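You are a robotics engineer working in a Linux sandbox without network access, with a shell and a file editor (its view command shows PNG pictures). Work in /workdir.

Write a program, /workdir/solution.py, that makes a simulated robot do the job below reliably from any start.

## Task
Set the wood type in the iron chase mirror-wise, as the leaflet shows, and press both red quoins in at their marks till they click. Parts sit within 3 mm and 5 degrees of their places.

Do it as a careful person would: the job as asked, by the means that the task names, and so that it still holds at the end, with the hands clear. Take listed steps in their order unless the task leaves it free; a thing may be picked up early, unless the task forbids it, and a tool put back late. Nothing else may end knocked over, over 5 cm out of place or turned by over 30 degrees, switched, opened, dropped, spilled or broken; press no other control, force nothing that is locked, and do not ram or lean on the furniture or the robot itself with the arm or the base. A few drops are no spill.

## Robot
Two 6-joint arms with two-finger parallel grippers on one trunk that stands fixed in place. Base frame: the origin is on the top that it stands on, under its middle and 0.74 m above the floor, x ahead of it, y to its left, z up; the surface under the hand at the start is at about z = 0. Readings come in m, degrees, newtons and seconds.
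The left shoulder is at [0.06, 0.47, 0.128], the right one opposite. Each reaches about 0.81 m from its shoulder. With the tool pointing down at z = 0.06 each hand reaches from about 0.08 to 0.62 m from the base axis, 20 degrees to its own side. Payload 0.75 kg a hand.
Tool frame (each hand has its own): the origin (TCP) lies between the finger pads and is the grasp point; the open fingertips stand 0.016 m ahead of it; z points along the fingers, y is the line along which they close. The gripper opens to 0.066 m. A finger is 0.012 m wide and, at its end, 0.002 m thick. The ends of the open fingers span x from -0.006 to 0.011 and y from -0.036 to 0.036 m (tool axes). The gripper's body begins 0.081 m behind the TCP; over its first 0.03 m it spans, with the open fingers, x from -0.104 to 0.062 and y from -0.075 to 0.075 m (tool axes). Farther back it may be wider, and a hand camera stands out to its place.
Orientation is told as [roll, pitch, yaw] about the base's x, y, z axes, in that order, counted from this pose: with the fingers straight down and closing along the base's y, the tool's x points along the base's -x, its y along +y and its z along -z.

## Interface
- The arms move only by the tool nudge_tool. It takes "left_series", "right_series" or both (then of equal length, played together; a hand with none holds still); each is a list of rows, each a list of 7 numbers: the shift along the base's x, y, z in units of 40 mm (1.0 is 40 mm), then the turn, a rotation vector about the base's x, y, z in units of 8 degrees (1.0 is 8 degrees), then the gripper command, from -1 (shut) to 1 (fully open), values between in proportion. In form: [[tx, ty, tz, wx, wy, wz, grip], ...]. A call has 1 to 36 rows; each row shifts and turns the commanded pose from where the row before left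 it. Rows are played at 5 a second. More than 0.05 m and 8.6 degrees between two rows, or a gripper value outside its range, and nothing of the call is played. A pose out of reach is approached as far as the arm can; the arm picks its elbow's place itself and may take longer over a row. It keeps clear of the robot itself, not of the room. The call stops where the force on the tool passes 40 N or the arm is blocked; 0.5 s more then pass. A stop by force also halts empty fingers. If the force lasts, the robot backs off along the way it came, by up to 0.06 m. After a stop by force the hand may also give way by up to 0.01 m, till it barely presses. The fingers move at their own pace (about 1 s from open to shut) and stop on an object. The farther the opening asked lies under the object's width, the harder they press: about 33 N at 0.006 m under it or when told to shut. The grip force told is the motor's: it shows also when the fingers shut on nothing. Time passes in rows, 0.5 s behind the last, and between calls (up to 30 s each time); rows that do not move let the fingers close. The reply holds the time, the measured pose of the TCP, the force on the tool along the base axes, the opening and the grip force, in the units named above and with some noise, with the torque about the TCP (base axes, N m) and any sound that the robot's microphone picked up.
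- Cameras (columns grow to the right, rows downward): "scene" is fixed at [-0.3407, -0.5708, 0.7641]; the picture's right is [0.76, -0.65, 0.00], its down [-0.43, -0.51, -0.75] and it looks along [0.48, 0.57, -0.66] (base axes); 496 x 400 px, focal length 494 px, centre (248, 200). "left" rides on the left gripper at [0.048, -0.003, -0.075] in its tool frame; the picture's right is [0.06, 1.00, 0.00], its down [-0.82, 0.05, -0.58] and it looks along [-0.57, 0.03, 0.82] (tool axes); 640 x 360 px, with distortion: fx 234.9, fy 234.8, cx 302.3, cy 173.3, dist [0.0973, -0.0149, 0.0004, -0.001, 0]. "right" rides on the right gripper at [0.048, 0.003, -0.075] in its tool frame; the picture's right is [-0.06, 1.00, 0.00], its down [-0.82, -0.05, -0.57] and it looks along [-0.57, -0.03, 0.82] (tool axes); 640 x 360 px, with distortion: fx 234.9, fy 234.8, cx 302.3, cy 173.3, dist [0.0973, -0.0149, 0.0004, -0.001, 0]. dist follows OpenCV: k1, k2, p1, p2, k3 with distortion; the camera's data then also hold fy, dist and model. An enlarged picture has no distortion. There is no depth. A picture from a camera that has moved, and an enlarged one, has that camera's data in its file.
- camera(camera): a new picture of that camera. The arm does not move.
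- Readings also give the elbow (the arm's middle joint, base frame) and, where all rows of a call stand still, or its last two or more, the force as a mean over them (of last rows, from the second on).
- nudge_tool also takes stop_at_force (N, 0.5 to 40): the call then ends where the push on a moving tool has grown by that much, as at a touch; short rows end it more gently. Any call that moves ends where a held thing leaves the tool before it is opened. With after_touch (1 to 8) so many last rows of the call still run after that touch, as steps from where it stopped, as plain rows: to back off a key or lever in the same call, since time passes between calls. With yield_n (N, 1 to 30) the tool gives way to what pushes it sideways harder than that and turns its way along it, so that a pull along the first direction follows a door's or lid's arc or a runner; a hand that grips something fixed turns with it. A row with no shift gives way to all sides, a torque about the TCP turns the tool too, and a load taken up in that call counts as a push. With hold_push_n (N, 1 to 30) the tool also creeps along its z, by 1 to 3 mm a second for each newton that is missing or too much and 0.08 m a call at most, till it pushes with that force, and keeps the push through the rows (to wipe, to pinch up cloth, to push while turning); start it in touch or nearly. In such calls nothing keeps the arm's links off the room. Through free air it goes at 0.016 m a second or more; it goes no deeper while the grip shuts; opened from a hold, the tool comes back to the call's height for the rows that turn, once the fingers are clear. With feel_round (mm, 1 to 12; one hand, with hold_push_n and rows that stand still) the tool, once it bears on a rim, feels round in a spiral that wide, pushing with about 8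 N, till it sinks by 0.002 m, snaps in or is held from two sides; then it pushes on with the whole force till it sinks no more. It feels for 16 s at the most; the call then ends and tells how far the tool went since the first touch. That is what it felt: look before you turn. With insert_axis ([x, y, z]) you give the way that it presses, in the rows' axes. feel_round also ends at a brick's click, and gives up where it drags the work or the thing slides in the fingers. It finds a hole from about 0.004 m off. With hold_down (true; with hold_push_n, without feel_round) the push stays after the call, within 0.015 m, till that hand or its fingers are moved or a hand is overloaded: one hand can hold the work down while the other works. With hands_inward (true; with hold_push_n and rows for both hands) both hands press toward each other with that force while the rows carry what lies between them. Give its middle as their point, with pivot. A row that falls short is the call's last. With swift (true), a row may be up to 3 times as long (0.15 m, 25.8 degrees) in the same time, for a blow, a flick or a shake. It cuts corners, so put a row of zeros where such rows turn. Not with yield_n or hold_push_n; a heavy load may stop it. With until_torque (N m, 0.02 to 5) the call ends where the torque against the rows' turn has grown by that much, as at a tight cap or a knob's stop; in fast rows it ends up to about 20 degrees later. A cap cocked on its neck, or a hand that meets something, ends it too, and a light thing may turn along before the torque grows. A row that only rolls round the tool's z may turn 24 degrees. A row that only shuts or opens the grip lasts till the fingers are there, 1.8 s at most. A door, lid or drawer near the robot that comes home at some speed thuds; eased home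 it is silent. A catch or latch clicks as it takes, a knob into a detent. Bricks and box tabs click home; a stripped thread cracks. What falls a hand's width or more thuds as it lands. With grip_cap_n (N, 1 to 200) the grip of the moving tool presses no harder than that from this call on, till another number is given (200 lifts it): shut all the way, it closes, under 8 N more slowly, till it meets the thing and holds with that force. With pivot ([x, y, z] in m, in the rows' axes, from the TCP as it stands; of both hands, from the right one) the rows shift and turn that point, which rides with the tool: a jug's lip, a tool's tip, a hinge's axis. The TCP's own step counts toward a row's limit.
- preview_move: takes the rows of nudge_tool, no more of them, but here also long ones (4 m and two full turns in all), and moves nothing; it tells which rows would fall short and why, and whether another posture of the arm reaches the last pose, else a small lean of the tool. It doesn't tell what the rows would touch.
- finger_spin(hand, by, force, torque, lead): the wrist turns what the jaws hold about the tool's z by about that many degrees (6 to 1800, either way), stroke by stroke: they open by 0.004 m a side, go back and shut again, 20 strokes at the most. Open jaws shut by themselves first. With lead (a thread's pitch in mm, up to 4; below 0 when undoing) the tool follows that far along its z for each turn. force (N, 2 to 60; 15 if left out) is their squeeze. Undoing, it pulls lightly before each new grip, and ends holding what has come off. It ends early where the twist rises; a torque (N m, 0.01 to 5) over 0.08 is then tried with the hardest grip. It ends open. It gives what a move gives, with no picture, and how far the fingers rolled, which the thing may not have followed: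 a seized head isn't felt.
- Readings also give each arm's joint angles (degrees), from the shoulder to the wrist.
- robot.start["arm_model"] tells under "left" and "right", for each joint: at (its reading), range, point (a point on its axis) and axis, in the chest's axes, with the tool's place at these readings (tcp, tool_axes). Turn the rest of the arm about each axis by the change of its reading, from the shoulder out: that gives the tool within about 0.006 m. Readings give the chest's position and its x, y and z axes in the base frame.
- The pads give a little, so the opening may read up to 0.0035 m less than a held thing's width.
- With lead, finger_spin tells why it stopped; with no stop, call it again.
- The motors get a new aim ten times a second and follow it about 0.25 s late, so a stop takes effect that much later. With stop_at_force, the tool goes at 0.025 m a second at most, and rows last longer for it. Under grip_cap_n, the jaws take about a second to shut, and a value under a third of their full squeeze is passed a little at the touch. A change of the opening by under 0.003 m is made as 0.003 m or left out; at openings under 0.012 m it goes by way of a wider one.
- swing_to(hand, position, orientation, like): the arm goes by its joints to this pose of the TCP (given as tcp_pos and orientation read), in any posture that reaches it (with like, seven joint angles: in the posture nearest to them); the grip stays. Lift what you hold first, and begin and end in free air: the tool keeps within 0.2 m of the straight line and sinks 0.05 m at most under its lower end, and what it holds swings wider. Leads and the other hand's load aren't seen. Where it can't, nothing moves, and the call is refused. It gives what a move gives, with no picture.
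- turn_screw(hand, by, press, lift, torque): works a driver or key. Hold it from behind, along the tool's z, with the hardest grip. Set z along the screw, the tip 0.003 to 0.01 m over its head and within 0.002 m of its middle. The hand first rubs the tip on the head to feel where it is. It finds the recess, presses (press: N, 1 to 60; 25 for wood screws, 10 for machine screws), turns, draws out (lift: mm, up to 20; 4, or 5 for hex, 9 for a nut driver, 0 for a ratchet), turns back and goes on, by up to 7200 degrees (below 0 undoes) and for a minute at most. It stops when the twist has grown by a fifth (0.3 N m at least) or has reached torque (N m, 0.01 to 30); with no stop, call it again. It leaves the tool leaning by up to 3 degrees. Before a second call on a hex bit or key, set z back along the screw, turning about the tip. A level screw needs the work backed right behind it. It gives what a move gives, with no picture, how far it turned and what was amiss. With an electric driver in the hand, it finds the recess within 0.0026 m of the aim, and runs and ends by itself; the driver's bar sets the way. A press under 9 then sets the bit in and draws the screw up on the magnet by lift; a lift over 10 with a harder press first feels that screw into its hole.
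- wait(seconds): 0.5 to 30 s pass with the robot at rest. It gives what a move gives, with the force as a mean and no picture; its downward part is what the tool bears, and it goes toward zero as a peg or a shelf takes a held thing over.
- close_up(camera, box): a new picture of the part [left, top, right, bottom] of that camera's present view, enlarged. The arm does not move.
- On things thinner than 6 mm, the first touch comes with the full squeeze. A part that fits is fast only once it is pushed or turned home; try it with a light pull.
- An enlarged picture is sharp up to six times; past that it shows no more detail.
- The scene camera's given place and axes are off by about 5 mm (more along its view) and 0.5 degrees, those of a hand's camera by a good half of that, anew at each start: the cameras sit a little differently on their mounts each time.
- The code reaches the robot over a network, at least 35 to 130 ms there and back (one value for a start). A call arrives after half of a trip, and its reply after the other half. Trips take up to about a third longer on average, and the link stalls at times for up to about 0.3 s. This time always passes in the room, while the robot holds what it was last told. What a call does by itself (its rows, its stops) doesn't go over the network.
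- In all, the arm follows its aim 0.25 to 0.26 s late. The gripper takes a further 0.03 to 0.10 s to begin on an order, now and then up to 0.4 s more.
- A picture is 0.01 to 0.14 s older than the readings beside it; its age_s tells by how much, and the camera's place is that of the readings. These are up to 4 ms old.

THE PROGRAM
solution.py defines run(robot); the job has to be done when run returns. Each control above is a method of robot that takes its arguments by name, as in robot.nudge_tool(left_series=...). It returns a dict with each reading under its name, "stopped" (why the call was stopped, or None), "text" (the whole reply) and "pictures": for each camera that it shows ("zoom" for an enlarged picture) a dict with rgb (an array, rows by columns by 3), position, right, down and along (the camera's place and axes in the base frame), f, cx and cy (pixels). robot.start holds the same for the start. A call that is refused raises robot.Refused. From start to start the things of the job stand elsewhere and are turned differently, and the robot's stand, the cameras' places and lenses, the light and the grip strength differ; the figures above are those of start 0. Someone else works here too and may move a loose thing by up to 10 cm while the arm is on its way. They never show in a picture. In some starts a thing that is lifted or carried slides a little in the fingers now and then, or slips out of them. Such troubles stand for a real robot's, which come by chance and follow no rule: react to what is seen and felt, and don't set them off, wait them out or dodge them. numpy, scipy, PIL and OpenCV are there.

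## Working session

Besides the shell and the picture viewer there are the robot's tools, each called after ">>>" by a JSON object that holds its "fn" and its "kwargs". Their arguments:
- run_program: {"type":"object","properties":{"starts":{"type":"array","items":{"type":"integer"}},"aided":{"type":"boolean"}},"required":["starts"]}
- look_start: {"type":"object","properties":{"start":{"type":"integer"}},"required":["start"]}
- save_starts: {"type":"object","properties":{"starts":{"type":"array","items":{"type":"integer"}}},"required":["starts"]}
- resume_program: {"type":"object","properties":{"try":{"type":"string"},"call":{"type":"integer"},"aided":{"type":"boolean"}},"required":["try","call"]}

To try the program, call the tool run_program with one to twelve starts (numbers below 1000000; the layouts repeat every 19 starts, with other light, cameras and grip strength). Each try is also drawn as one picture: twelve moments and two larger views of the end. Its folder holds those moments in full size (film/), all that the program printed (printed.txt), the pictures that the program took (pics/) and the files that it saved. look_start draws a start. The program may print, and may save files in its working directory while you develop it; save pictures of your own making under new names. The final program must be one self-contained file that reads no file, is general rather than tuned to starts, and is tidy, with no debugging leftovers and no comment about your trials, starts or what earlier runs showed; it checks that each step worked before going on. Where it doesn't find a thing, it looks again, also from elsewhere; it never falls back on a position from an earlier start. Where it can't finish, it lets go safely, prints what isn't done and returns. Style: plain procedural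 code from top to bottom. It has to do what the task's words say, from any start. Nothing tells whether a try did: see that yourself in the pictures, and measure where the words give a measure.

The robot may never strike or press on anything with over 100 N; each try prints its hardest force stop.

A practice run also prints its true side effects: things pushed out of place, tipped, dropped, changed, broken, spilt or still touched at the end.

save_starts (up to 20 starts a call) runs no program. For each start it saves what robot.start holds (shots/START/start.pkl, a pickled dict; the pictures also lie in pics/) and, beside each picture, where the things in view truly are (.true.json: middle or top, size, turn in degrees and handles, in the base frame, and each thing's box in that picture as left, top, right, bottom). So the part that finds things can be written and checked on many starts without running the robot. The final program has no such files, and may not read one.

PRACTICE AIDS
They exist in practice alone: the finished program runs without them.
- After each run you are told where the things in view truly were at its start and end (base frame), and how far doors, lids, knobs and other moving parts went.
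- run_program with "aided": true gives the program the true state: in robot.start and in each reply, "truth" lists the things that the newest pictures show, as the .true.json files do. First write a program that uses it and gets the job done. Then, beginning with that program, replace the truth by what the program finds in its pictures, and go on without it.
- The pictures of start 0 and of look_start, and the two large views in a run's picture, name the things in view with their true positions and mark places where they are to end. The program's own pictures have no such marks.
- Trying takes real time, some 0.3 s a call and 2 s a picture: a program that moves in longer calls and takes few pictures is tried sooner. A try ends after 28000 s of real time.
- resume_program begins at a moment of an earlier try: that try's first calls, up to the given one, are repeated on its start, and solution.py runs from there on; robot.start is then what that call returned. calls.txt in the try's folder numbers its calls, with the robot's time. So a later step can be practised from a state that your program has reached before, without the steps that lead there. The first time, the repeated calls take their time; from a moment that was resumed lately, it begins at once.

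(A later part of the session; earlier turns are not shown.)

```bash
cd /workdir; cat src/e_parts.py
```

```text
# ---------------------------------------------------------------- the parts

# Each letter's block width, then the loops of its raised face as seen from above, in tenths of a mm.
LETTERS = {
    '&': (35.7, '94 181 48 199 18 201 -12 199 -42 192 -60 184 -80 169 -98 139 -101 119 -100 99 -94 80 -78 55 '
                '-33 19 -62 -31 -87 -4 -118 19 -164 -29 -143 -46 -125 -63 -102 -100 -159 -197 -47 -198 -33 -177 '
                '-13 -189 15 -199 40 -202 70 -201 99 -194 134 -173 158 -136 165 -87 162 -57 150 -24 136 -3 117 14 '
                '91 31 122 89 128 118 121 152 110 169',
          '53 -34 62 -61 64 -96 61 -121 55 -134 38 -143 23 -144 5 -134 -2 -123',
          '10 145 22 138 23 127 16 103 0 75 -12 91 -16 106 -16 121 -12 136 0 145'),
    'E': (22.4, '98 200 98 -200 -98 -200 -98 -123 2 -123 2 -31 -88 -31 -88 46 2 46 2 122 -93 122 -93 200'),
    'I': (13.8, '55 200 55 -200 -55 -200 -55 200'),
    'K': (33.5, '153 200 153 -200 37 -200 37 -13 -28 -200 -153 -200 -74 18 -140 200 -20 200 37 43 37 200'),
    'N': (32.4, '-148 201 -30 201 -30 10 23 201 148 201 148 -201 30 -201 30 -3 -28 -201 -148 -201'),
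    'O': (30.9, '0 201 -42 199 -71 191 -99 178 -114 166 -127 150 -138 122 -141 87 -141 -87 -138 -122 -127 -150 '
                '-114 -166 -99 -178 -71 -191 -42 -199 0 -201 42 -199 71 -191 99 -178 114 -166 127 -150 138 -122 '
                '141 -87 141 87 138 122 127 150 114 166 99 178 71 191 42 199',
          '0 128 14 125 22 117 26 105 26 -105 22 -117 14 -125 0 -128 -14 -125 -22 -117 -26 -105 -26 105 -22 117 '
          '-14 125'),
    'P': (27.9, '125 201 125 -201 23 -201 23 -42 -35 -42 -60 -37 -83 -28 -102 -12 -116 14 -124 48 -126 83 -121 123 '
                '-113 147 -101 169 -82 185 -59 195 -20 201',
          '23 127 23 31 -3 33 -16 40 -20 49 -23 74 -21 104 -15 118 -8 124'),
    'R': (29.5, '134 201 134 -201 23 -201 23 -18 -1 -20 -11 -23 -18 -37 -18 -201 -125 -201 -125 -38 -121 -23 '
                '-110 -5 -91 9 -110 24 -120 35 -128 53 -133 93 -130 123 -125 148 -117 166 -108 178 -91 190 -63 199 '
                '-38 201',
          '23 126 23 53 -9 54 -17 59 -24 73 -25 98 -21 118 -12 126'),
    'S': (26.3, '20 201 -15 200 -40 197 -76 181 -88 171 -101 150 -110 126 -114 84 -17 84 -17 113 -8 125 1 128 11 127 '
                '20 123 25 114 23 99 13 83 -68 16 -93 -9 -109 -34 -116 -58 -118 -83 -114 -118 -102 -156 -75 -185 '
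                '-52 -195 -33 -200 17 -200 52 -194 75 -184 100 -160 112 -133 116 -113 117 -50 23 -50 22 -106 18 -120 '
                '10 -126 -5 -128 -14 -125 -23 -108 -22 -88 -13 -59 8 -37 85 26 108 58 116 87 116 117 104 155 95 167 '
                '77 184 45 197'),
    'T': (24.8, '-110 201 110 201 110 124 50 124 50 -201 -50 -201 -50 124 -110 124')}
BEVEL, TYPE_LENGTH, SHOULDER, TYPE_HEIGHT = 0.6, 42.0, 20.0, 23.0


def new_kind(name, colour, size, solids, marks, half_turns, bevel=BEVEL):
    """A kind of part; it looks the same after a half turn about each of the given axes."""
    half = np.array(size) / 2
    middle = shift(z=half[2])
    outline = rect(-half[0], half[0], -half[1], half[1])
    return new_model(solids, marks, bevel, colour == 'grey', name=name, colour=colour, size=np.array(size),
                     long=size[0] > 60, middle=middle, box=prism(outline, 0, size[2])[0],
                     corners=np.array([(x, y, z) for x, y in outline for z in (0, size[2])]),
                     turns=[np.eye(4)] + [middle @ turn(axis * np.pi) @ inv(middle) for axis in half_turns])


def plain_kind(name, colour, width, length, height):
    solid, edges = prism(rect(-width / 2, width / 2, -length / 2, length / 2), 0, height)
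    return new_kind(name, colour, (width, length, height), [solid], marks_on(np.concatenate(edges), 1), (Z, X, Y),
                    0.28 if colour == 'grey' else BEVEL)


def letter_kind(letter):
    width, *loops = LETTERS[letter]
    loops = [np.array(loop.split(), float).reshape(-1, 2) / 10 for loop in loops]
    face = np.concatenate([prism(loop, 0, TYPE_HEIGHT + BEVEL)[1][0] for loop in loops])
    face[:, 2] = Z
    hull = cv2.approxPolyDP(cv2.convexHull(loops[0].astype(np.float32)), 0.3, True)[:, 0]
    body = plain_kind(letter, 'wood', width, TYPE_LENGTH, SHOULDER)
    return new_kind('letter ' + letter, 'wood', (width, TYPE_LENGTH, TYPE_HEIGHT),
                    body.solids + [prism(hull, SHOULDER, TYPE_HEIGHT)[0]], np.r_[body.marks, marks_on(face, 1)],
                    [Z] * (letter in 'IO'))


def quoin_kind():
    profile = [(-6.4, 0), (6.4, 0), (8, 6), (8, 21), (7, 22), (-7, 22), (-8, 21), (-8, 6)]
    solid, edges = prism(profile, -22, 22, turn(X * np.pi / 2))
    return new_kind('quoin', 'red', (16, 44, 22), [solid], marks_on(np.concatenate(edges), 1), [Z], 0)


TYPE = {letter: letter_kind(letter) for letter in LETTERS}
WIDE, NARROW = (plain_kind(name + ' spacer', 'grey', width, TYPE_LENGTH, 16)
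                for name, width in (('wide', 25.5), ('narrow', 16.3)))
THIN, THICK = (plain_kind(name + ' reglet', 'wood', 171.8, width, 16)
               for name, width in (('thin', 8.4), ('thick', 12.6)))
QUOIN = quoin_kind()
KINDS = [*TYPE.values(), WIDE, NARROW, THIN, THICK, QUOIN]

# The rows of the forme from left to right, as the leaflet shows them from above.
FIRST_ROW = [TYPE['&'], WIDE, *(TYPE[letter] for letter in 'STOP')]
SECOND_ROW = [NARROW, *(TYPE[letter] for letter in 'STNIRP')]


def middle_of(kind, pose):
    return (pose @ kind.middle)[:3, 3]


def grounded(kind, pose, level=0):
    """The pose moved up or down till the part touches this level."""
    return shift(z=level - apply(pose, kind.corners)[:, 2].min()) @ pose


def ways_to_lie(kind, tumbled):
    """The part standing on the origin: upright, and on those other faces that come into question."""
    turns = [0 * Y] + [Y * np.pi / 2] * (tumbled or kind is QUOIN)
    if tumbled:
        turns += [X * np.pi / 2] + [Y * np.pi] * (len(kind.turns) < 4)
        turns += [-Y * np.pi / 2, -X * np.pi / 2] * (len(kind.turns) < 2)
    return [grounded(kind, turn(vector) @ inv(kind.middle)) for vector in turns]


def looseness(kind, pose, level, height, tilt, yaw):
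    """How far a part's pose may be off, told in the base's axes about the part's middle."""
    return carried(inv(pose) @ shift(*middle_of(kind, pose)), sigmas(level, level, height, tilt, tilt, yaw))


def fit_part(view, kind, guess, spread, others=(), reach=3.0):
    """Fits a part, seeking its edges up to reach (mm) from where they are guessed."""
    scale = view.focal[0] / np.linalg.norm(middle_of(kind, guess) - view.camera[:3, 3])
    found = fit(view, kind, guess, spread, np.geomspace(max(4, reach * scale), max(2, 0.6 * scale), 4).round(), others)
    found.kind = kind
    return found


# ---------------------------------------------------------------- what else stands on the table

def column(radius, low, high, T):
    angles = np.arange(8) * np.pi / 4
    return prism(np.c_[np.cos(angles), np.sin(angles)] * radius * 1.05, low, high, T)[0]


def leaflet_model():
    sheet = turn(Y * 30 * DEG) @ turn(-Y * np.pi / 2) @ turn(-Z * np.pi / 2)
    edges = np.concatenate([prism(outline, -1, 0, sheet)[1][0] for outline in (
        rect(-210, 210, 0, 297), [(-196, 26), (-83, 13), (-74, 87), (-185, 99)],
        [(-61, 38), (54, 26), (61, 100), (-53, 112)], rect(73, 196, 22, 106))])
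    tent = prism([(0, 0), (297, 0), (148, 257)], -222, 222, turn(X * np.pi / 2))[0]
    return new_model([], marks_on(edges, 4), tent=tent)


LEAFLET = leaflet_model()
TRUNK = [column(43, 0, 50, np.eye(4)), column(24, 0, 500, shift(z=24) @ turn(-Y * 14 * DEG))] + [
    column(radius, 0, height, shift(60, y)) for y in (470, -470) for radius, height in ((96, 22), (62, 170))]


def grown(solids, margin):
    return [solid + (0, 0, 0, margin) for solid in solids]


def find_leaflet(job):
    """Seeks the leaflet behind the chase; where the views do not agree on it, all that ground is kept clear."""
    def support(pose):
        return sum(merit(fit(view, LEAFLET, pose, sigmas(3, 3, 1.5, 0.3, 0.5, 0.7), (6, 4, 2))) for view in views)

    guess = upright(job.chase[0, 3] + 240, job.chase[1, 3] / 2, 0, 0)
    views = sorted(job.views, key=lambda view: -len(visible_marks(view, LEAFLET, guess)))[:10]
    best = max((search(view, LEAFLET, guess, sigmas(16, 50, 1.5, 0.2, 0.5, 6), 8).pose for view in views), key=support)
    job.leaflet = (moved(best, LEAFLET.tent) if support(best) > 100
                   else prism(rect(-10, 300, -300, 300), 0, 260, guess)[0])


def solids_of(parts):
    return [moved(part.pose, part.kind.box) for part in parts]


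def part_points(kind):
    x, y = (np.linspace(-size / 2, size / 2, int(size / 12) + 2) for size in kind.size[:2])
    return np.stack(np.meshgrid(x, y, (0, kind.size[2])), -1).reshape(-1, 3)


def overlap(part, other):
    """Whether two parts would take up the same room."""
    return any((apply(inv(b.pose) @ a.pose, a.kind.middle[:3, 3] + (part_points(a.kind) - a.kind.middle[:3, 3])
                      * (1 - 6 / a.kind.size)) @ b.kind.box[:, :3].T < b.kind.box[:, 3]).all(1).any()
               for a, b in ((part, other), (other, part)))


def fixtures(job):
    return TRUNK + [job.leaflet] + [moved(job.chase, solid) for solid in CHASE.solids]


# ---------------------------------------------------------------- finding the parts

PLANE = 12          # the height at which pictures are laid flat, above what the parts lie on
WHITE = np.log(255 + 8)         # where glare makes the ground nearly this light, a spacer can be but little lighter


def bare(view, points, solids):
    """Which of these points the view shows with none of the solids before or behind them."""
    eye = view.camera[:3, 3]
    return ~hidden(eye + (points - eye) * (eye[2] / (eye[2] - points[:, 2:])), eye, solids)


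def patches(view, known, level):
    """What a view shows on this level that is neither bare ground nor one of the known solids."""
    eye = view.camera[:3, 3]
    box = (max(eye[0] - 260, -34), min(eye[0] + 260, 620), max(eye[1] - 260, -620), min(eye[1] + 260, 620))
    image, seen = from_above(view, box, level + PLANE, 1)
    if seen.sum() < 5000:
        return []
    inner = cv2.erode(seen.astype(np.uint8), np.ones((9, 9))) > 0
    image = np.log(image + 8)
    usual = np.median(image[seen], axis=0)
    image -= usual
    light = image.mean(2)
    warmth = image[..., 0] - image[..., 2]
    ground = cv2.medianBlur(np.clip(np.where(seen, light, 0) * 100 + 128, 0, 255).astype(np.uint8), 71) / 100 - 1.28
    lighter = light > ground + np.clip((WHITE - usual.mean() - ground) / 2, 0.025, 0.12)
    masks = {'warm': seen & (warmth > 0.26) & (light > -1.7),
             'grey': cv2.erode(np.uint8(seen & lighter & (abs(warmth) < 0.13)), np.ones((7, 7))) > 0}
    result = []
    for colour, mask in masks.items():
        points = np.c_[box[0] + columns, box[2] + rows, np.full(len(rows), level + PLANE)]
        free = bare(view, points, known)
        mask[rows[~free], columns[~free]] = False
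        count, labels = cv2.connectedComponents(cv2.dilate(mask.astype(np.uint8), np.ones((9, 9))))
        for label in range(1, count):
            own = free & (labels[rows, columns] == label)
            if own.sum() < 60 or np.ptp(points[own], axis=0).max() > (100 if colour == 'grey' else 260):
                continue
            red, green, blue = image[rows[own], columns[own]].mean(0)
            hue = colour if colour == 'grey' else 'red' if red + blue > 2 * green + 0.35 else 'wood'
            cut = (~inner[labels == label]).mean()
            result.append(Record(view=view, points=points[own], size=own.sum(), colour=hue,
                                 rank=np.hypot(*(points[own].mean(0) - eye)[:2]) + 150 * (cut > 0) + 400 * cut
                                 + 1000 * (colour == 'grey')))
    return result


def match(view, kinds, points, level, fallen, others):
    """Fits of those kinds and poses of a part, lying on this level, that suit the picture round the given points.

    The fallen kind may lie on any of its faces.
    """
    eye, middle = view.camera[:3, 3], np.round(points.mean(0))
    spots = cv2.convexHull(np.round((points - middle)[:, :2] / 2).clip(-99, 99).astype(np.int32) + 100)
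    spots = 2 * (np.argwhere(cv2.fillConvexPoly(np.zeros((200, 200), np.uint8), spots, 1))[:, ::-1] - 100)
    size = abs(spots).max() + 110
    image, seen = from_above(view, (middle[0] - size, middle[0] + size, middle[1] - size, middle[1] + size),
                             level + PLANE, 1)
    maps = np.where(seen, edge_maps(image, 2.5) - 0.4, 0)
    guesses = []
    for kind in kinds:
        sparse = Record(**{**vars(kind), 'marks': kind.marks[::3]})
        for rest in ways_to_lie(kind, kind is fallen):
            tries = []
            for yaw in np.arange(0, 2 * np.pi, 6 / kind.size.max()):
                T = upright(middle[0], middle[1], level, yaw) @ rest
                marks = visible_marks(view, sparse, T)
                ends = apply(T, np.stack([marks[:, 0], marks[:, 0] + marks[:, 1]])) - eye
                flat = (eye + ends * (level + PLANE - eye[2]) / ends[..., 2:] - middle)[..., :2]
                u, v = (np.round(flat[0]).astype(int) + spots[:, None] + size).clip(0, 2 * size - 1).transpose(2, 0, 1)
                scores = maps[direction_index((flat[1] - flat[0])[:, ::-1] * (1, -1)), v, u].sum(1)
                tries.append((scores.max(), yaw, shift(*spots[scores.argmax()]) @ T))
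            _, yaw, _ = best = max(tries, key=lambda one: one[0])
            reverse = max((one for one in tries if np.cos(one[1] - yaw) < 0), key=lambda one: one[0])
            guesses += [(score, kind, T) for score, _, T in (best, reverse)]
    guesses.sort(key=lambda guess: -guess[0])
    return sorted((fit_part(view, kind, T, looseness(kind, T, 2.5, 2, 0.5, 4), others)
                   for rank, (_, kind, T) in enumerate(guesses) if rank < 10 or kind is fallen), key=merit)


def borrowed(job, view, found):
    """Whether a fit is of a spacer and rests not on edges of its own but on those of the chase, which is as grey."""
    if found.kind.colour != 'grey':
        return False
    pixels, normals = across(view, found.pose, found.marks)
    theirs, their_normals = across(view, job.chase, visible_marks(view, CHASE, job.chase))
    scale = view.focal[0] / np.linalg.norm(found.pose[:3, 3] - view.camera[:3, 3])
    shared = (np.linalg.norm(pixels[:, None] - theirs, axis=2) < 2.5 * scale) & (abs(normals @ their_normals.T) > 0.985)
    own = found.clear * ~shared.any(1)
    return found.hit @ own < 0.5 * own.sum() + 3


def convincing(job, view, found):
    """Whether a fit lies on enough edges and, for a spacer, on a light grey face."""
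    if found.share < 0.55 or found.hits < 1.2 * found.kind.size[:2].sum() or borrowed(job, view, found):
        return False
    if found.kind.colour != 'grey':
        return True
    middle = middle_of(found.kind, found.pose)
    face, table = (np.log(np.median(image[seen], axis=0) + 8) if seen.any() else np.zeros(3) for image, seen in (
        from_above(view, (middle[0] - half, middle[0] + half, middle[1] - half, middle[1] + half),
                   apply(found.pose, found.kind.corners)[:, 2].max(), half / 12) for half in (6, 60)))
    return (face - table).mean() > np.clip((WHITE - table.mean()) / 3, 0.015, 0.05) and np.ptp(face - table) < 0.13


def new_part(kind, pose, total, rivals):
    """A loose part that has yet to be seen from close by, with the merit of its fits and that of other kinds."""
    return Record(kind=kind, pose=pose, merit=total, rivals=rivals, sure=False, barred=False, slot=None)


def recognise(job, views, points, kinds, level, fallen):
    """The part that best explains what several views show at one spot, or None."""
    others = solids_of(job.parts)
    best, rivals = Record(merit=0), {}
    for guess in [found for view in views for found in match(view, kinds, points, level, fallen, others)[-4:]]:
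        kind, pose = guess.kind, grounded(guess.kind, guess.pose, level)
        fits = [fit_part(view, kind, pose, looseness(kind, pose, 2.5, 1.5, 0.5, 2), others, 4) for view in views]
        total = sum(map(merit, fits))
        rivals[kind.name] = max(total, rivals.get(kind.name, total))
        good = [found for view, found in zip(views, fits) if convincing(job, view, found)]
        if good and total > best.merit:
            part = new_part(kind, grounded(kind, good[0].pose, level), total, rivals)
            best = best if any(overlap(part, other) for other in job.parts) else part
    return best if best.merit > 0 else None


def find_parts(job, views, fallen=None, level=0):
    """Adds the parts, not yet known, that these views show on the table; or a fallen one on the chase's floor."""
    known = [moved(job.chase, solid) for solid in SURROUNDS] if level else grown(fixtures(job), 9)
    waiting = sorted((patch for view in views for patch in patches(view, known, level)
                      if not level or patch.colour == fallen.colour), key=lambda patch: patch.rank)
    while True:
        for patch in waiting:
            patch.points = patch.points[bare(patch.view, patch.points, grown(solids_of(job.parts), 7))]
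        waiting = [patch for patch in waiting if len(patch.points) >= np.clip(0.25 * patch.size, 60, 300)]
        if not waiting:
            return
        first = waiting[0]
        alike = [first] + [patch for patch in waiting[1:] if patch.colour == first.colour
                           and np.linalg.norm(patch.points - first.points.mean(0), axis=1).min() < 14][:2]
        points = np.concatenate([patch.points for patch in alike])
        long = np.ptp(points, axis=0).max() > 60
        kinds = [kind for kind in KINDS if kind.colour == first.colour and (long or not kind.long)]
        part = recognise(job, [patch.view for patch in alike], points, [fallen] if level else kinds, level, fallen)
        if part:
            job.parts.append(part)
        else:
            for patch in alike[:2]:
                patch.points = patch.points[:0]


# ---------------------------------------------------------------- finding a part that lies on other things

def relief(job, middle, size):
    """How high the chase and the known parts stand, on a grid of 2 mm that reaches this far round the middle."""
    solids = stacked(solids_of(job.parts) + [moved(job.chase, solid) for solid in CHASE.solids])
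    grid = np.stack(np.meshgrid(*[np.arange(-size, size + 1, 2)] * 2, 0, indexing='ij'), -1) + middle
    heights = [(z + 1) * (clearance(grid.reshape(-1, 3) + (z + 0.5) * Z, solids) < 0) for z in range(40)]
    return np.max(heights, axis=0).reshape(grid.shape[:2])


def perches(kind, rest, yaw, spots, heights):
    """How a part, lying on this face and turned so, would rest on each spot of a relief, maybe aslant."""
    half = np.ptp(apply(rest, kind.corners), axis=0)[:2] / 2
    feet = np.stack(np.meshgrid(*[np.linspace(-h, h, int(h / 3) + 2) for h in half], 0), -1).reshape(-1, 3)
    cells = np.round((spots[:, None] + apply(turn(Z * yaw), feet))[..., :2] / 2).astype(int) + len(heights) // 2
    below, slants = heights[cells[..., 0], cells[..., 1]].astype(np.float32), np.zeros((len(spots), 3))
    for k in np.argsort(-half):
        slopes = np.linspace(-1, 1, 15) * min(0.7, 21 / half[k])
        slope = slopes[(below[:, None] - np.float32(slopes[:, None] * feet[:, k])).max(2).argmin(1)]
        below -= slope[:, None] * feet[:, k]
        slants += np.arcsin(slope)[:, None] * np.cross(turn(Z * yaw)[:3, k], Z)
    moves = np.tile(np.eye(4), (len(spots), 1, 1))
    moves[:, :3, :3], moves[:, :3, 3] = Rotation.from_rotvec(slants).as_matrix(), spots + below.max(1)[:, None] * Z
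    return moves @ turn(Z * yaw) @ rest


def likely_perches(job, views, kind, spot, reach=48):
    """The resting poses round a spot whose edges the views show best."""
    middle = spot * (1, 1, 0)
    heights = relief(job, middle, 2 * int((reach + np.linalg.norm(kind.size) / 2) / 2 + 2))
    spots = np.stack(np.meshgrid(*[np.arange(-reach, reach + 1, 3)] * 2, 0), -1).reshape(-1, 3)
    maps = [np.pad(np.where(view.covered, 0, edge_maps(view.rgb, 2.5) - 0.4), ((0, 0), (1, 1), (1, 1)))
            for view in views]
    sparse = Record(**{**vars(kind), 'marks': kind.marks[::len(kind.marks) // 130]})
    guesses = []
    for rest in ways_to_lie(kind, True):
        for yaw in np.arange(0, np.pi if kind.long else 2 * np.pi, 6 / kind.size.max()):
            poses = shift(*middle) @ perches(kind, rest, yaw, spots, heights)
            scores, usual = np.zeros(len(spots)), upright(*middle + FLOOR * Z, yaw) @ rest
            for view, edges in zip(views, maps):
                marks = visible_marks(view, sparse, usual)
                local = inv(view.camera) @ poses
                pixels = project(view, marks[:, 0] @ local[:, :3, :3].transpose(0, 2, 1) + local[:, None, :3, 3]) + 1.5
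                u, v = pixels.clip(0, np.array(edges.shape[:0:-1]) - 1).astype(int).transpose(2, 0, 1)
                scores += edges[direction_index(across(view, usual, marks)[1]), v, u].sum(1)
            guesses.append((scores.max(), poses[scores.argmax()]))
    return [pose for _, pose in sorted(guesses, key=lambda guess: -guess[0])[:15]]


def coloured(view, found):
    """Whether the picture shows some warm colour within a fit; for a spacer, whether it shows none."""
    kind, image = found.kind, np.log(view.rgb + 8.0)
    core = apply(found.pose @ kind.middle, (part_points(kind) - kind.middle[:3, 3]) * 0.7)
    u, v = project(view, apply(inv(view.camera), core[in_sight(view, core)])).astype(int).T
    warm = (image[v, u] - np.median(image, axis=(0, 1))) @ (1, 0, -1) > 0.26
    return (warm.sum() > 0.2 * len(warm)) != (kind.colour == 'grey')


def find_perched(job, views, kind, spot):
    """Adds a part that has fallen near this spot, if the views agree on it; it may lean or lie on other things."""
    others, best = solids_of(job.parts) + fixtures(job), Record(merit=0)
    for pose in likely_perches(job, views, kind, spot):
        for loose in (2.5, 1.5, 0.7):
            fits = [fit_part(view, kind, pose, looseness(kind, pose, 1, 1, 1.5, 1.5) * loose, others) for view in views]
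            pose = pose @ twist(np.average([untwist(inv(pose) @ found.pose) for found in fits], axis=0,
                                           weights=[max(merit(found), 1) for found in fits]))
        part = new_part(kind, pose, sum(map(merit, fits)), {})
        share = sum(found.hits for found in fits) / (sum(found.count for found in fits) + 1)
        witnesses = sum(convincing(job, view, found) and coloured(view, found) for view, found in zip(views, fits))
        trace('perch %.0f %.2f %d' % (part.merit, share, witnesses), pose)
        if (part.merit > best.merit and share > 0.55 and witnesses > 1
                and not any(overlap(part, other) for other in job.parts)):
            best = part
    if best.merit:
        job.parts.append(best)
```

```bash
cd /workdir; cat src/g_hand.py src/i_run.py
```

```text
# ---------------------------------------------------------------- handling

def around(kind, pose, margin):
    return apply(pose, kind.corners + margin * np.sign(kind.corners - kind.middle[:3, 3]) * (1, 1, 0.3))


def in_the_way(job, part):
    """The solids that may hide a part."""
    return solids_of(other for other in job.parts if other is not part) + [moved(job.chase, solid)
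                                                                          for solid in CHASE.solids]


def nearest_like(kind, pose, expected):
    return min((pose @ half for half in kind.turns), key=lambda T: apart(T, expected)[1])


def slack(kind):
    """How freely a close view may lift and tilt a part: of a reglet it shows too little to tell."""
    return 0.4 if kind.long else 1


def lose(job, part):
    """Notes that a part has gone from its place, so that it is sought round there."""
    job.parts = [other for other in job.parts if other is not part]
    job.lost.append(part)
    if part.slot:
        part.slot.part = None


def identify(job, arm, part):
    """Makes sure, from close by, what the part is and how it lies; returns its pose as this arm sees it."""
    find_parts(job, [look(arm)])
    kind, level = part.kind, apply(part.pose, part.kind.corners)[:, 2].min()
    view, others = look(arm, around(kind, part.pose, 16)), in_the_way(job, part)
    slant = np.arccos(min(abs(part.pose[2, :3]).max(), 1)) / DEG
    free = slack(kind) if slant < 1 else 1
    spread = looseness(kind, part.pose, 3, 2.5 * free, 0.6 * free + slant / 4, 3)
    found = fit_part(view, kind, part.pose, spread, others, 4)
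    face_up = part.pose[2, 2] > 0.9
    if not part.sure or found.share < 0.7 or face_up and kind.size[2] == TYPE_HEIGHT:
        fallen = kind if kind is QUOIN or part.sure or not face_up else None
        kinds = [other for other in KINDS if (other.colour, other.long) == (kind.colour, kind.long)
                 and (other is kind or face_up)]
        points = apply(part.pose @ kind.middle, [(x * max(1, kind.size[0] / 40), y, z)
                                                 for x in (-9, 9) for y in (-9, 9) for z in (-9, 9)])
        found = max(match(view, kinds, points, level, fallen, others) + [found], key=merit)
    note('identify', part, found, view)
    if found.share < 0.55 or found.hits < min(1.2 * found.kind.size[:2].sum(), 120) or borrowed(job, view, found):
        lose(job, part)
        raise Trouble('the %s is not where it was' % kind.name)
    seen = nearest_like(found.kind, found.pose, part.pose)
    distance, angle = apart(seen @ found.kind.middle, part.pose @ kind.middle)
    part.kind, part.pose, part.sure = found.kind, grounded(found.kind, seen, level), True
    job.parts = [other for other in job.parts if other is part or other.slot or not overlap(part, other)]
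    if found.kind is not kind or distance > 9 or angle > 8 * DEG:
        raise Trouble('the %s lies otherwise than thought' % found.kind.name)
    return seen


def check_grip(arm):
    """Measures how the held part sits between the fingers; tells whether it could be made out."""
    kind, grip = arm.load.part.kind, arm.load.grip
    if arm.width < span(kind, grip) - 4:
        raise Trouble('the %s has slipped out' % kind.name)
    view = look(arm, None if kind.long else around(kind, arm.hand @ inv(grip), 8))
    spread = carried(grip, sigmas(1.5, 0.4, 0.15 if kind.long else 1.5, 0.6, 1.5, 0.6))
    found = fit_part(view, kind, view.hand @ inv(grip), spread * np.tile((slack(kind), 1), 3), reach=2.5)
    if found.share < 0.72:
        starts = [view.hand @ shift(x, 0, z) @ turn(Y * pitch * DEG) @ inv(grip)
                  for x in (-4, 0, 4) for z in ((0,) if kind.long else (0, -4)) for pitch in range(-24, 25, 8)]
        other = max((fit_part(view, kind, T, 1.5 * spread) for T in starts), key=merit)
        found = other if merit(other) > merit(found) + 15 else found
    note('grip', arm.load.part, found, view)
    if found.share > 0.45:
        arm.load.grip = inv(found.pose) @ view.hand
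    return found.share > 0.45


def take_hold(arm, part, pose, grip):
    """Closes in on a part that is seen in this pose, and shuts the jaws on it."""
    kind = part.kind
    settle(arm, pose @ grip, 1.3, 50)
    grip = inv(pose) @ arm.hand
    set_jaws(arm, 0)
    if abs(arm.width + 1 - span(kind, grip)) > 3:
        raise Trouble('the jaws have missed the %s' % kind.name)
    square = nearest_axis(grip[:3, 1])
    grip[:3, :3] = turn(np.cross(grip[:3, 1], square))[:3, :3] @ grip[:3, :3]
    grip[:3, 3] -= square * (square @ (grip - kind.middle)[:3, 3])
    arm.load = Record(part=part, grip=grip)


def pick_up(job, part, step):
    kind, arm, grip = part.kind, step.arm, step.grip
    arm.opening = OPEN
    hover = shift(z=HOVER) @ part.pose @ grip
    lookout = shift(z=20) @ hover @ shift(x=50)
    afar = kind.long and cost_at(arm, shift(z=-30) @ lookout, OPEN, room_without(job, part)) < 30
    travel(job, arm, lookout if afar else hover)
    count = len(job.parts)
    seen = identify(job, arm, part)
    if len(job.parts) > count and hand_room(seen @ grip, step.opening, room_without(job, part)) < 1:
        raise Trouble('something has come to lie beside the %s' % kind.name)
    arm.opening = step.opening
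    move(arm, shift(z=20) @ seen @ grip, 80)
    view = look(arm, None if kind.long else around(kind, seen, 7))
    spread = looseness(kind, seen, 1, slack(kind), 0.3 * slack(kind), 0.5)
    found = fit_part(view, kind, seen, spread, in_the_way(job, part), 2.5)
    note('second', part, found, view)
    if found.share < 0.45:
        raise Trouble('the %s is no longer below the hand' % kind.name)
    take_hold(arm, part, found.pose, grip)
    rise(arm, HOVER, 60, max(0, OWN_ROOM - np.linalg.norm((arm.hand[:3, 3] - arm.shoulder)[:2])))
    check_grip(arm)


def let_go(arm, pose, gap):
    """Stops pressing, opens the jaws by this gap and rises from the part, which is left in this pose."""
    part = arm.load.part
    ease_off(arm, 1.5)
    opening = max(span(part.kind, arm.load.grip) + gap, 12.5)
    part.pose, arm.load = pose, None
    set_jaws(arm, opening)
    rise(arm, HOVER, 40)


def put_down(job, arm, rest):
    part = arm.load.part
    travel(job, arm, shift(z=HOVER) @ rest.release @ arm.load.grip)
    part.pose = arm.hand @ inv(arm.load.grip)
    find_parts(job, [look(arm)])
    if clearance(apply(rest.pose, part_points(part.kind)), room_without(job, part)).min() < 8:
        raise Trouble('the place for the %s is taken' % part.kind.name)
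    check_grip(arm)
    hand = rest.release @ arm.load.grip
    move(arm, shift(z=6) @ hand, 60)
    move(arm, shift(z=-1.5) @ hand, 20, (0, 0, -1.5))
    let_go(arm, shift(*(arm.hand - hand)[:2, 3]) @ rest.pose, 12)


def lay_down(job, arm):
    """Lowers the held part onto whatever is right below it, and lets go."""
    part, pose = arm.load.part, arm.hand @ inv(arm.load.grip)
    points, room = apply(pose, part_points(part.kind)), room_without(job, part)
    drop = 0
    while min(clearance(points - drop * Z, room).min(), points[:, 2].min() - drop) > 0:
        drop += 1
    move(arm, shift(z=-drop) @ arm.hand, 30, (0, 0, -1.5))
    let_go(arm, shift(z=-drop) @ pose, 12)


def hand_over(job, giver):
    """Passes a reglet that was lifted on its side to the other hand, which takes it by its upright faces."""
    taker = next(arm for arm in job.arms if arm is not giver)
    part, kind = giver.load.part, giver.load.part.kind
    way = meeting(job, giver, taker)
    giver.load.grip = way.held
    travel(job, giver, way.pose @ way.held)
    check_grip(giver)
    part.pose = giver.hand @ inv(giver.load.grip)
    taker.opening = PASSING
    go_round(job, taker, part.pose @ way.grip @ shift(z=80))
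    move(taker, part.pose @ way.grip @ shift(z=28), 60)
    view = look(taker)
    found = search(view, kind, part.pose, looseness(kind, part.pose, 4, 4, 1, 1))
    note('pass', part, found, view, inv(part.pose) @ found.pose)
    try:
        take_hold(taker, part, found.pose if found.share > 0.45 else part.pose, way.grip)
        giver.load = None
    finally:
        empty = taker if giver.load else giver
        set_jaws(empty, PASSING)
        move(empty, empty.hand @ shift(z=80), 50)


# ---------------------------------------------------------------- the job

def new_slot(kind, home, after, short, low, tilt=0, gap=3.5, lean=0, rock=0):
    """Where a part belongs in the chase, and how it goes in after those of the given slots.

    It comes down this much short of its place and a gap to the right of it, till its left end is this
    low over the floor. Tilted (degrees), it rests with its right end on the rim while it slides left.
    It leans (N) on what lies beyond it, and is rocked back (degrees) to give the far finger room.
    """
    return Record(kind=kind, home=home, after=after, short=short, low=low, tilt=tilt * DEG, gap=gap, lean=lean,
                  rock=rock * DEG, part=None, tries=0, failed=[])


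def new_row(kinds, far, short):
    left, slots = BREADTH, []
    for kind in kinds:
        home = upright(far - TYPE_LENGTH / 2, left - 0.25 - kind.size[0] / 2, 0, -np.pi / 2)
        slots.append(new_slot(kind, home, slots[-1:], short, 14 if len(slots) == len(kinds) - 1 else 2.5))
        left -= kind.size[0] + 0.25
    return slots


def new_stages():
    """The slots in the leaflet's order, in groups that are filled and then pushed home together."""
    first, thin, second, thick, quoins = DEPTH - np.cumsum([0, TYPE_LENGTH, THIN.size[1], TYPE_LENGTH, THICK.size[1]])
    row = new_row(FIRST_ROW, first, 6.5)
    groups = (row + [new_slot(THIN, upright((thin + second) / 2, 0, 0, -np.pi / 2), row, 9, 0, 3.3, 6)],
              new_row(SECOND_ROW, second, 9),
              [new_slot(THICK, upright((thick + quoins) / 2, 0, 0, -np.pi / 2), [], 5, 0, 3.3, 6, 1, 8)],
              [new_slot(QUOIN, shift((quoins - DEPTH) / 2, y), [], 0, 2, 6.5, 3.5, 1) for y in (MARK, -MARK)])
    return [Record(slots=slots, pushes=4, measured=True) for slots in groups]


def look_round(job, spot):
    """Wide views of the table round this spot."""
    arm = min(job.arms, key=lambda arm: np.linalg.norm((spot - arm.shoulder)[:2]))
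    line = spot - arm.shoulder
    bearing, radius = -arm.side * np.arctan2(line[1], line[0]) / DEG, np.hypot(*line[:2])
    views = []
    for roll, aside, short in ((0, 0, 0), (90, 0, 0), (-90, 0, 0), (0, 0, 90), (45, -70, -30), (-45, 70, -30)):
        distance = np.clip(radius - short, 190, 480)
        hand = station(arm, bearing + aside / distance / DEG, distance, 170, roll)
        if cost_at(arm, shift(z=-HOVER) @ hand, OPEN, room_without(job, None)) < 20 and trunk_room(hand, OPEN) > 40:
            arm.opening = OPEN
            travel(job, arm, hand)
            views.append(look(arm))
    return views


def find_again(job, lost):
    """Seeks a part round the place where it was lost; over other things, it may have come to lie on them."""
    spot = middle_of(lost.kind, lost.pose)
    views = look_round(job, spot)
    below = apply(lost.pose, part_points(lost.kind)) * (1, 1, 0) + 5 * Z
    if views and lost.sure and clearance(below, stacked(in_the_way(job, lost))).min() < 10:
        find_perched(job, views, lost.kind, spot)
    for level in (0, FLOOR):
        find_parts(job, views, lost.kind, level)


def choose(job, slot):
    """A loose part that is of the slot's kind, or else the likeliest to be; looks for more where there is none.

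    Of two like parts it is the nearer; of a spacer there is only one, so it is the one that was seen best.
    """
    kind = slot.kind
    while job.lost:
        find_again(job, job.lost.pop())
    while True:
        loose = [part for part in job.parts if not (part.slot or part.barred) and part.kind.colour == kind.colour]
        fitting = [part for part in loose if part.kind is kind]
        if fitting and kind.colour == 'grey':
            return max(fitting, key=lambda part: (part.sure, part.merit))
        if fitting:
            return min(fitting, key=lambda part: apart(part.pose, job.chase @ slot.home)[0])
        doubtful = [(max(part.rivals.get(kind.name, 0), 1) / part.merit, part) for part in loose
                    if not part.sure and part.kind.long == kind.long and part.pose[2, 2] > 0.9]
        likeness, part = max(doubtful, key=lambda one: one[0], default=(0, None))
        if likeness > 0.3 * len(job.surveys):
            part.kind = kind
            return part
        if not job.surveys:
            raise Trouble('the %s is nowhere to be seen' % kind.name)
        aside = job.surveys.pop()
        for arm in job.arms:
            arm.opening = OPEN
            travel(job, arm, station(arm, *REST))
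            views = survey(arm, aside)
            for level in (0, FLOOR):
                find_parts(job, views, kind, level)


def recover(job, on_the_spot=False):
    """Leaves both hands empty and in free air; what they hold goes to a free place, or down on the spot."""
    for arm in job.arms:
        load = arm.load
        if load and arm.width < span(load.part.kind, load.grip) - 4:
            load.part.pose, arm.load = arm.hand @ inv(load.grip), None
            lose(job, load.part)
        if arm.load and on_the_spot:
            lay_down(job, arm)
        if arm.load is None and 1 < arm.width < 50 and arm.opening == 0:
            set_jaws(arm, arm.width + 6)
        if arm.hand[2, 3] < 55:
            rise(arm, 60 - arm.hand[2, 3], 40)
        if arm.load:
            kind, room = load.part.kind, room_without(job, load.part)
            rests = [way_down(arm, kind, load.grip, pose, room) for pose, _ in
                     free_rests(job, kind, room, 400, load.grip[:3, 2])]
            rest = min(rests, key=lambda rest: rest.cost)
            if rest.cost == np.inf:
                raise Trouble('there is no room to put the %s down' % kind.name)
            put_down(job, arm, rest)


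def stands_ready(job, part, slot):
    """Whether a loose part already stands in the chase as it would after being set down there."""
    place = nearest_like(part.kind, place_of(job, part), slot.home)
    x, y, z = (place - slot.home)[:3, 3]
    return -slot.short - 9 < x < 3 and abs(y) < 10 and abs(z) < 3 and apart(place, slot.home)[1] < 10 * DEG


def fill(job, slot):
    """Brings a part for this slot one step nearer to it."""
    part = choose(job, slot)
    if part.kind is not QUOIN and stands_ready(job, part, slot):
        part.pose = job.chase @ standing(part.kind, nearest_like(part.kind, place_of(job, part), slot.home))
        slot.part, part.slot = part, slot
        inspect(job, [slot])
        return
    endings = endings_for(job, part.kind, way_in(job, slot)[0], slot.tilt, slot.failed)
    step = plan(job, part, endings, slot.failed)
    tell(part, step)
    slot.failed.append(step)
    part.pose = part.pose @ step.half
    pick_up(job, part, step)
    if step.rest:
        put_down(job, step.arm, step.rest)
    elif lies_flat(part.kind, part.pose):
        hand_over(job, step.arm)
    else:
        insert(job, step.arm, slot)
    slot.failed.pop()


def next_step(job):
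    """Does the first thing that is missing; tells whether there was any that is still worth trying."""
    for stage in job.stages:
        for slot in stage.slots:
            if slot.part is None:
                slot.tries += 1
                if slot.tries <= 12:
                    fill(job, slot)
                return slot.tries <= 12
        if not stage.measured:
            inspect(job, stage.slots)
            stage.measured = True
            return True
        last = stage.slots[-1]
        on_rim = last.kind.long and abs(place_of(job, last.part)[1, 3]) > 3
        short = [slot for slot in stage.slots if slot.kind is not QUOIN and shortfall(job, slot) > 2]
        if stage.pushes and (on_rim or short):
            stage.measured, stage.pushes = False, stage.pushes - 1
            if on_rim:
                push_in(job, last.part)
            else:
                push_home(job, [last] if last.kind is THIN else short)
                for slot in short:
                    slot.part.pose = shift(*job.chase[:3, 0] * shortfall(job, slot)) @ slot.part.pose
            return True
    return False


def get_bearings(job, aside):
    """Finds the chase, the leaflet and the parts, and how the cameras and the joints err.

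    The views are taken this many degrees aside of their usual places.
    """
    for arm in job.arms:
        calibrate_camera(arm)
    job.views, job.sightings = [view for arm in job.arms for view in survey(arm, aside)], []
    find_chase(job)
    for arm in job.arms:
        arm.elbow_room = SIDE - 30 + arm.side * job.chase[1, 3]
        calibrate_arm(job, arm, aside / 2)
    find_leaflet(job)
    find_parts(job, job.views)


def set_forme(job):
    """Works on while there is something to do; after any trouble it empties its hands and takes stock anew."""
    attempts = 0
    for _ in range(120):
        try:
            attempts += 1
            recover(job, on_the_spot=attempts > 5)
            attempts = 0
            if not next_step(job):
                return
        except Trouble as trouble:
            job.trouble = trouble


def wind_up(job):
    """Empties the hands, takes a last look at the forme and draws the arms back."""
    for on_the_spot in (False, False, True, True):
        try:
            recover(job, on_the_spot)
            for stage in job.stages:
                inspect(job, [slot for slot in stage.slots if slot.part and slot.kind.size[1] == TYPE_LENGTH])
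            for arm in job.arms:
                travel(job, arm, station(arm, *REST))
            return
        except Trouble as trouble:
            job.trouble = trouble


def faults(job):
    """What the forme still lacks."""
    result = []
    for slot in (slot for stage in job.stages for slot in stage.slots):
        distance, angle = apart(place_of(job, slot.part), slot.home) if slot.part else (np.inf, 0)
        if distance > 3 or angle > 5 * DEG:
            result.append('the %s is not in its place' % slot.kind.name)
    locked = job.sounds.count('snap') - job.sounds.count('pop')
    return result + ['%d of the 2 quoins clicked home' % locked] * (locked < 2)


def run(robot):
    sounds = []
    job = Record(arms=[new_arm(robot, 'left', 1, sounds), new_arm(robot, 'right', -1, sounds)], sounds=sounds,
                 parts=[], lost=[], stages=new_stages(), surveys=[2, 6], dice=np.random.default_rng(0), trouble=None)
    for aside in (0, 4, 8):
        try:
            get_bearings(job, aside)
            break
        except Trouble as trouble:
            job.trouble = trouble
    else:
        print('Not done, no part is set: %s.' % job.trouble)
        return
    set_forme(job)
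    wind_up(job)
    if faults(job):
        print('Not done: %s. The last trouble: %s.' % ('; '.join(faults(job)), job.trouble))
    else:
        print('The forme is set, and both quoins have clicked home.')
```

```bash
cd /workdir; cat src/h_set.py src/a_head.py
```

```text
# ---------------------------------------------------------------- work in the chase

def see_chase(job, view):
    """The chase's pose as this view shows it, which takes up what error is left in the arm's readings."""
    if view.arm.load:
        view.arm.load.part.pose = view.hand @ inv(view.arm.load.grip)
    spread = carried(inv(job.chase) @ view.hand, sigmas(2.5, 2.5, 2.5, 0.6, 0.6, 0.6))
    found = fit(view, CHASE, job.chase, spread, (12, 6, 3, 2), solids_of(job.parts))
    note('chase', None, found, view)
    return found.pose if found.share > 0.4 else job.chase


def standing(kind, place):
    """A place in the chase, set right for a part that stands flat on its floor and between its walls."""
    return upright(place[0, 3], 0 if kind.long else place[1, 3], 0, heading(place))


def measure(job, view, chase, part, guesses):
    """Finds a part standing on the chase's floor near one of these places; tells whether it is there."""
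    kind = part.kind
    others = [moved(chase @ inv(job.chase), solid) for solid in in_the_way(job, part)]
    found = max((fit_part(view, kind, chase @ guess, looseness(kind, guess, 1.5, 0.4, 0.4, 1.5), others, 2)
                 for guess in guesses), key=merit)
    place = inv(chase) @ found.pose
    note('place', part, found, view, place)
    if found.share < 0.55 or place[2, 3] > 2.5 or tilt_of(place) > 3 * DEG:
        return False
    part.pose = job.chase @ standing(kind, place)
    return True


def place_of(job, part):
    return inv(job.chase) @ part.pose


def shortfall(job, slot):
    """How far the slot's part has yet to go toward the far wall."""
    return (slot.home - place_of(job, slot.part))[0, 3]


def measure_close(job, arm, part):
    """Measures a part in the chase from right above it."""
    place = place_of(job, part)
    chase = see_chase(job, look(arm))
    view = look(arm, None if part.kind.long else around(part.kind, chase @ place, 10))
    return (measure(job, view, chase, part, [shift(x) @ place for x in (0, -3, 3)])
            or measure(job, view, chase, part, [shift(x, y) @ place @ turn(Z * yaw * DEG * 42 / part.kind.size.max())
                                                for x in (-8, -4, 0, 4) for y in (-6, -2, 2) for yaw in (-10, 0, 10)]))


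def overhang(view, pose):
    """How far a reglet's wood reaches out over the rim, along the x of the pose in which it would be seated."""
    def warmth(xs, ys):
        points = apply(pose, [[(x, y, THIN.size[2]) for y in ys] for x in xs])
        pixels = project(view, apply(inv(view.camera), points)).astype(np.float32)
        return np.median(cv2.remap(view.tones[..., 1], pixels, None, cv2.INTER_LINEAR), 1)

    for side in (1, -1):
        wood = np.median(warmth(side * np.arange(40, 80), (-2, 0, 2)))
        iron = np.median(warmth(side * (BREADTH + np.arange(2, 7)), (-20, -16, -12, 12, 16, 20)))
        xs = side * (BREADTH + np.arange(3, 30))
        wooden = (warmth(xs, (-2, 0, 2)) > (wood + iron) / 2) & in_sight(view, apply(pose, np.outer(xs, X) + 16 * Z))
        if wood > iron + 4 and wooden[:2].all():
            return side * (3 + np.cumprod(wooden).sum())
    return 0


def inspect(job, slots):
    """Measures where the parts of these slots lie, from above and if need be from close by."""
    if not slots:
        return
    x = np.mean([slot.home[0, 3] for slot in slots])
    room = room_without(job, None)
    hands = [job.chase @ shift(x, 0, 125) @ turn(X * lean * DEG) @ turn(Z * np.pi) for lean in (0, 12, -12)]
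    _, arm, hand = min(((cost_at(arm, shift(z=-HOVER) @ hand, OPEN, room) + 0.1 * k, arm, hand)
                        for arm in job.arms for k, hand in enumerate(hands)), key=lambda way: way[0])
    arm.opening = OPEN
    travel(job, arm, hand)
    view = look(arm, apply(job.chase, [(x - 65, -112, WALL), (x - 65, 112, WALL), (x + 65, 0, WALL)]))
    chase = see_chase(job, view)
    for slot in slots:
        part = slot.part
        guesses = [shift(x) @ place_of(job, part) for x in np.arange(shortfall(job, slot), -slot.short - 9, -3)]
        if not measure(job, view, chase, part, guesses):
            _, arm, grip, _ = endings_for(job, part.kind, place_of(job, part))[0]
            arm.opening = OPEN
            travel(job, arm, shift(z=HOVER) @ part.pose @ grip)
            if not measure_close(job, arm, part):
                lose(job, part)
        if slot.part and part.kind.long:
            part.pose = part.pose @ shift(overhang(view, chase @ place_of(job, part)))
            trace('seat', place_of(job, part))


def way_in(job, slot):
    """The pose in which a slot's part is set down, and how far to the right of it it first comes down."""
    def corners(slots):
        return np.concatenate([apply(place_of(job, other.part), other.kind.corners) for other in slots if other.part])

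    start, gap = grounded(slot.kind, shift(x=-slot.short) @ slot.home @ turn(X * slot.rock)), slot.gap
    if slot.kind is THIN:
        start[0, 3] = corners(slot.after)[:, 0].min() - slot.short - THIN.size[1] / 2
    elif slot.after:
        gap += np.clip(apply(start, slot.kind.corners)[:, 1].max() - corners(slot.after)[:, 1].min(), 0, 12)
    return start, gap


def press_part(arm, chase, pose, force):
    """Brings the held part to a pose in the chase and presses; gives the pose that it has got to."""
    move(arm, chase @ pose @ arm.load.grip, 20, chase[:3, :3] @ force)
    return inv(chase) @ arm.hand @ inv(arm.load.grip)


def set_down(job, arm, slot):
    """Brings the held part down on the chase's floor, against what lies to its left.

    A quoin stays back till its foot is past the reglet's top, and comes forward before it meets the wall's.
    """
    start, gap = way_in(job, slot)
    left = apply(start, slot.kind.corners)[:, 1].max()
    tilted = shift(y=left) @ turn(-X * slot.tilt) @ shift(y=-left) @ start
    low, weight = shift(0, -gap, slot.low) @ tilted, 2 * bool(slot.tilt)
    for back in (3, 4.5, 1.5) if slot.kind is QUOIN else (0, 0, 0):
        travel(job, arm, job.chase @ shift(-back, -gap, 35) @ tilted @ arm.load.grip)
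        if not check_grip(arm):
            raise Trouble('the %s cannot be made out in the hand' % slot.kind.name)
        chase = see_chase(job, look(arm))
        settle(arm, chase @ shift(-back, -gap, 19 if slot.tilt else 24) @ tilted @ arm.load.grip)
        if slot.tilt:
            for x, z in ((-back, 11), (0, 10)) if slot.kind is QUOIN else ((0, 6),):
                press_part(arm, chase, shift(x, 0, z) @ low, (0, 0, 0))
                trace('near', inv(chase @ tilted) @ arm.hand @ inv(arm.load.grip))
            place = press_part(arm, chase, low, (slot.lean, 0, -weight))
        else:
            settle(arm, chase @ low @ arm.load.grip, 1.2, 40)
            place = inv(chase) @ arm.hand @ inv(arm.load.grip)
        trace('low', inv(tilted) @ place)
        aside = 0.5
        for force in (4.5, 7, 10) if (place - low)[2, 3] < 6 else ():
            for pose in [shift(z=slot.low) @ tilted] * (force < 5) + [start]:
                down = 3 if pose is start else weight
                place = press_part(arm, chase, shift(y=aside) @ pose, (slot.lean, force, -down))
                aside = np.clip(place[1, 3] - pose[1, 3], -3, 7)
                trace('down' if pose is start else 'left', inv(start) @ place)
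            if place[2, 3] < 4.5:
                return chase
        move(arm, arm.hand, 30, (0, 0, 0))
        rise(arm, 30, 30)
    raise Trouble('the %s does not go down into its place' % slot.kind.name)


def bear_down(arm, depth):
    """Presses down harder and harder, till a quoin clicks or the hand has sunk by this depth."""
    height, before = arm.hand[2, 3], len(arm.sounds)
    for force in (7, 11, 15, 19, 23, 26, 29, 32):
        move(arm, arm.hand, 20, -force * Z)
        trace('press %d' % force, inv(job_chase(arm)) @ arm.hand, arm)
        if 'snap' in arm.sounds[before:] or arm.hand[2, 3] < height - depth:
            return


def press_home(arm, home):
    """Presses the held quoin home and lets go; where the jaws slide on it, their shut tips press on its top."""
    grip, before = arm.load.grip, len(arm.sounds)
    top = arm.hand @ inv(grip) @ shift(*QUOIN.size[2] * Z - grip[:3, 3]) @ grip @ shift(x=23 * grip[2, 0])
    bear_down(arm, 3.5)
    let_go(arm, home, 4)
    if arm.sounds[before:][-1:] != ['snap']:
        set_jaws(arm, 0)
        settle(arm, shift(z=7) @ top)
        move(arm, top, 20, -3 * Z)
        with suppress(Trouble):
            bear_down(arm, 8)
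        ease_off(arm, 0)
        rise(arm, HOVER, 40)
    set_jaws(arm, OPEN)
    if arm.sounds[before:][-1:] != ['snap']:
        raise Trouble('the quoin has not clicked home')


def insert(job, arm, slot):
    part = arm.load.part
    chase = set_down(job, arm, slot)
    place = standing(part.kind, inv(chase) @ arm.hand @ inv(arm.load.grip))
    if part.kind is QUOIN:
        press_home(arm, job.chase @ nearest_like(QUOIN, slot.home, place))
        slot.part, part.slot = part, slot
        return
    let_go(arm, job.chase @ place, 4)
    set_jaws(arm, OPEN)
    slot.part, part.slot = part, slot
    if part.kind.long or not measure_close(job, arm, part):
        inspect(job, [slot])
    if slot.part is None:
        raise Trouble('the %s is not where it was set down' % part.kind.name)


def push(job, strokes):
    """Pushes with the tips of the shut fingers, leaning so that they lie flat on what they push.

    A stroke is a first and a last pose in the chase, and runs along their x.
    """
    fingers = [turn(-Y * 24 * DEG) @ shift(x=-2) @ turn(Z * yaw) for yaw in (np.pi / 2, -np.pi / 2)]
    outside = stacked(grown([job.leaflet], 15) + grown(TRUNK, 25))
    _, arm, tips = min(((sum(cost_at(arm, job.chase @ first @ tips, 0, outside) for first, _ in strokes), arm, tips)
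                        for arm in job.arms for tips in fingers), key=lambda way: way[0])
    arm.opening = OPEN
    travel(job, arm, job.chase @ shift(z=44) @ strokes[len(strokes) // 2][0] @ tips)
    chase = see_chase(job, look(arm))
    set_jaws(arm, 0)
    for first, last in strokes:
        axes = (chase @ first)[:3, :3]
        move(arm, chase @ shift(z=24) @ first @ tips, 60)
        settle(arm, chase @ first @ tips, 2, 40)
        move(arm, chase @ last @ tips, 20, axes @ (5.5, 0, 0))
        trace('push', inv(last) @ inv(chase) @ arm.hand @ inv(tips))
        move(arm, shift(*axes @ (-5, 0, 1)) @ arm.hand, 30, (0, 0, 0))
        move(arm, shift(*axes @ (-6, 0, 22)) @ arm.hand, 50)
    rise(arm, 30, 60)


def push_home(job, slots):
    """Pushes the parts of these slots toward the far wall, with all that stands before them."""
    forme = np.concatenate([apply(place_of(job, part), part_points(part.kind)) for part in job.parts if part.slot])
    strokes = []
    for slot in slots:
        y = np.clip(place_of(job, slot.part)[1, 3], 13 - BREADTH, BREADTH - 13)
        first, last = (12.5, 8.5) if slot.kind is THICK else (6, 5.5)
        strokes.append((shift(forme[abs(forme[:, 1] - y) < 10, 0].min() - 5, y, first),
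                        shift(slot.home[0, 3] - slot.kind.size[1] / 2, y, last)))
    push(job, strokes)


def push_in(job, part):
    """Pushes a reglet off the rim by the end that rests there, so that it drops between the walls."""
    place = place_of(job, part)
    inward = upright(place[0, 3], 0, WALL + 5, heading(place) + np.pi * (place[1, 0] * place[1, 3] > 0))
    push(job, [(inward @ shift(-BREADTH - abs(place[1, 3]) - 6), inward @ shift(0.5 - BREADTH))])
    part.pose = job.chase @ standing(part.kind, place)

"""Sets the wood type in the chase and locks it with the two quoins.

Lengths are in mm, angles in radians, poses are 4 x 4 matrices in the base frame.
The hand's frame lies between the fingertips: x toward its camera, y along the jaws, z up the fingers.
A part's frame lies in the middle of its foot: y along the side that is gripped, z up.
The chase's frame lies in the middle of its floor: x toward the far wall, y to the left.
"""
import re
from contextlib import suppress
from types import SimpleNamespace as Record

import cv2
import numpy as np
from scipy.spatial.transform import Rotation

DEG = np.pi / 180
X, Y, Z = np.eye(3)


class Trouble(Exception):
    """A step did not work."""


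# ---------------------------------------------------------------- poses

def shift(x=0.0, y=0.0, z=0.0):
    T = np.eye(4)
    T[:3, 3] = x, y, z
    return T


def turn(vector):
    T = np.eye(4)
    T[:3, :3] = cv2.Rodrigues(np.asarray(vector, float))[0]
    return T


def twist(step):
    return shift(*step[:3]) @ turn(step[3:])


def untwist(T):
    return np.r_[T[:3, 3], Rotation.from_matrix(T[:3, :3]).as_rotvec()]


def inv(T):
    return np.linalg.inv(T)


def apply(T, points):
    return np.asarray(points) @ T[:3, :3].T + T[:3, 3]


def heading(T):
    """The turn of a pose about the vertical."""
    return np.arctan2(-T[0, 1], T[1, 1])


def tilt_of(T):
    return np.arccos(np.clip(T[2, 2], -1, 1))


def nearest_axis(direction):
    return max((X, Y, Z, -X, -Y, -Z), key=lambda axis: axis @ direction)


def apart(A, B):
    """The distance and the angle between two poses."""
    step = untwist(inv(A) @ B)
    return np.linalg.norm(step[:3]), np.linalg.norm(step[3:])


def sigmas(x, y, z, roll, pitch, yaw):
    """How far a pose may be off, given in mm and degrees, as columns of twists."""
    return np.diag([x, y, z, roll * DEG, pitch * DEG, yaw * DEG])


def carried(T, spread):
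    """The twists of one frame as those of another, in which it has the pose T."""
    spin = T[:3, :3] @ spread[3:]
    return np.r_[T[:3, :3] @ spread[:3] + np.cross(T[:3, 3], spin.T).T, spin]
```

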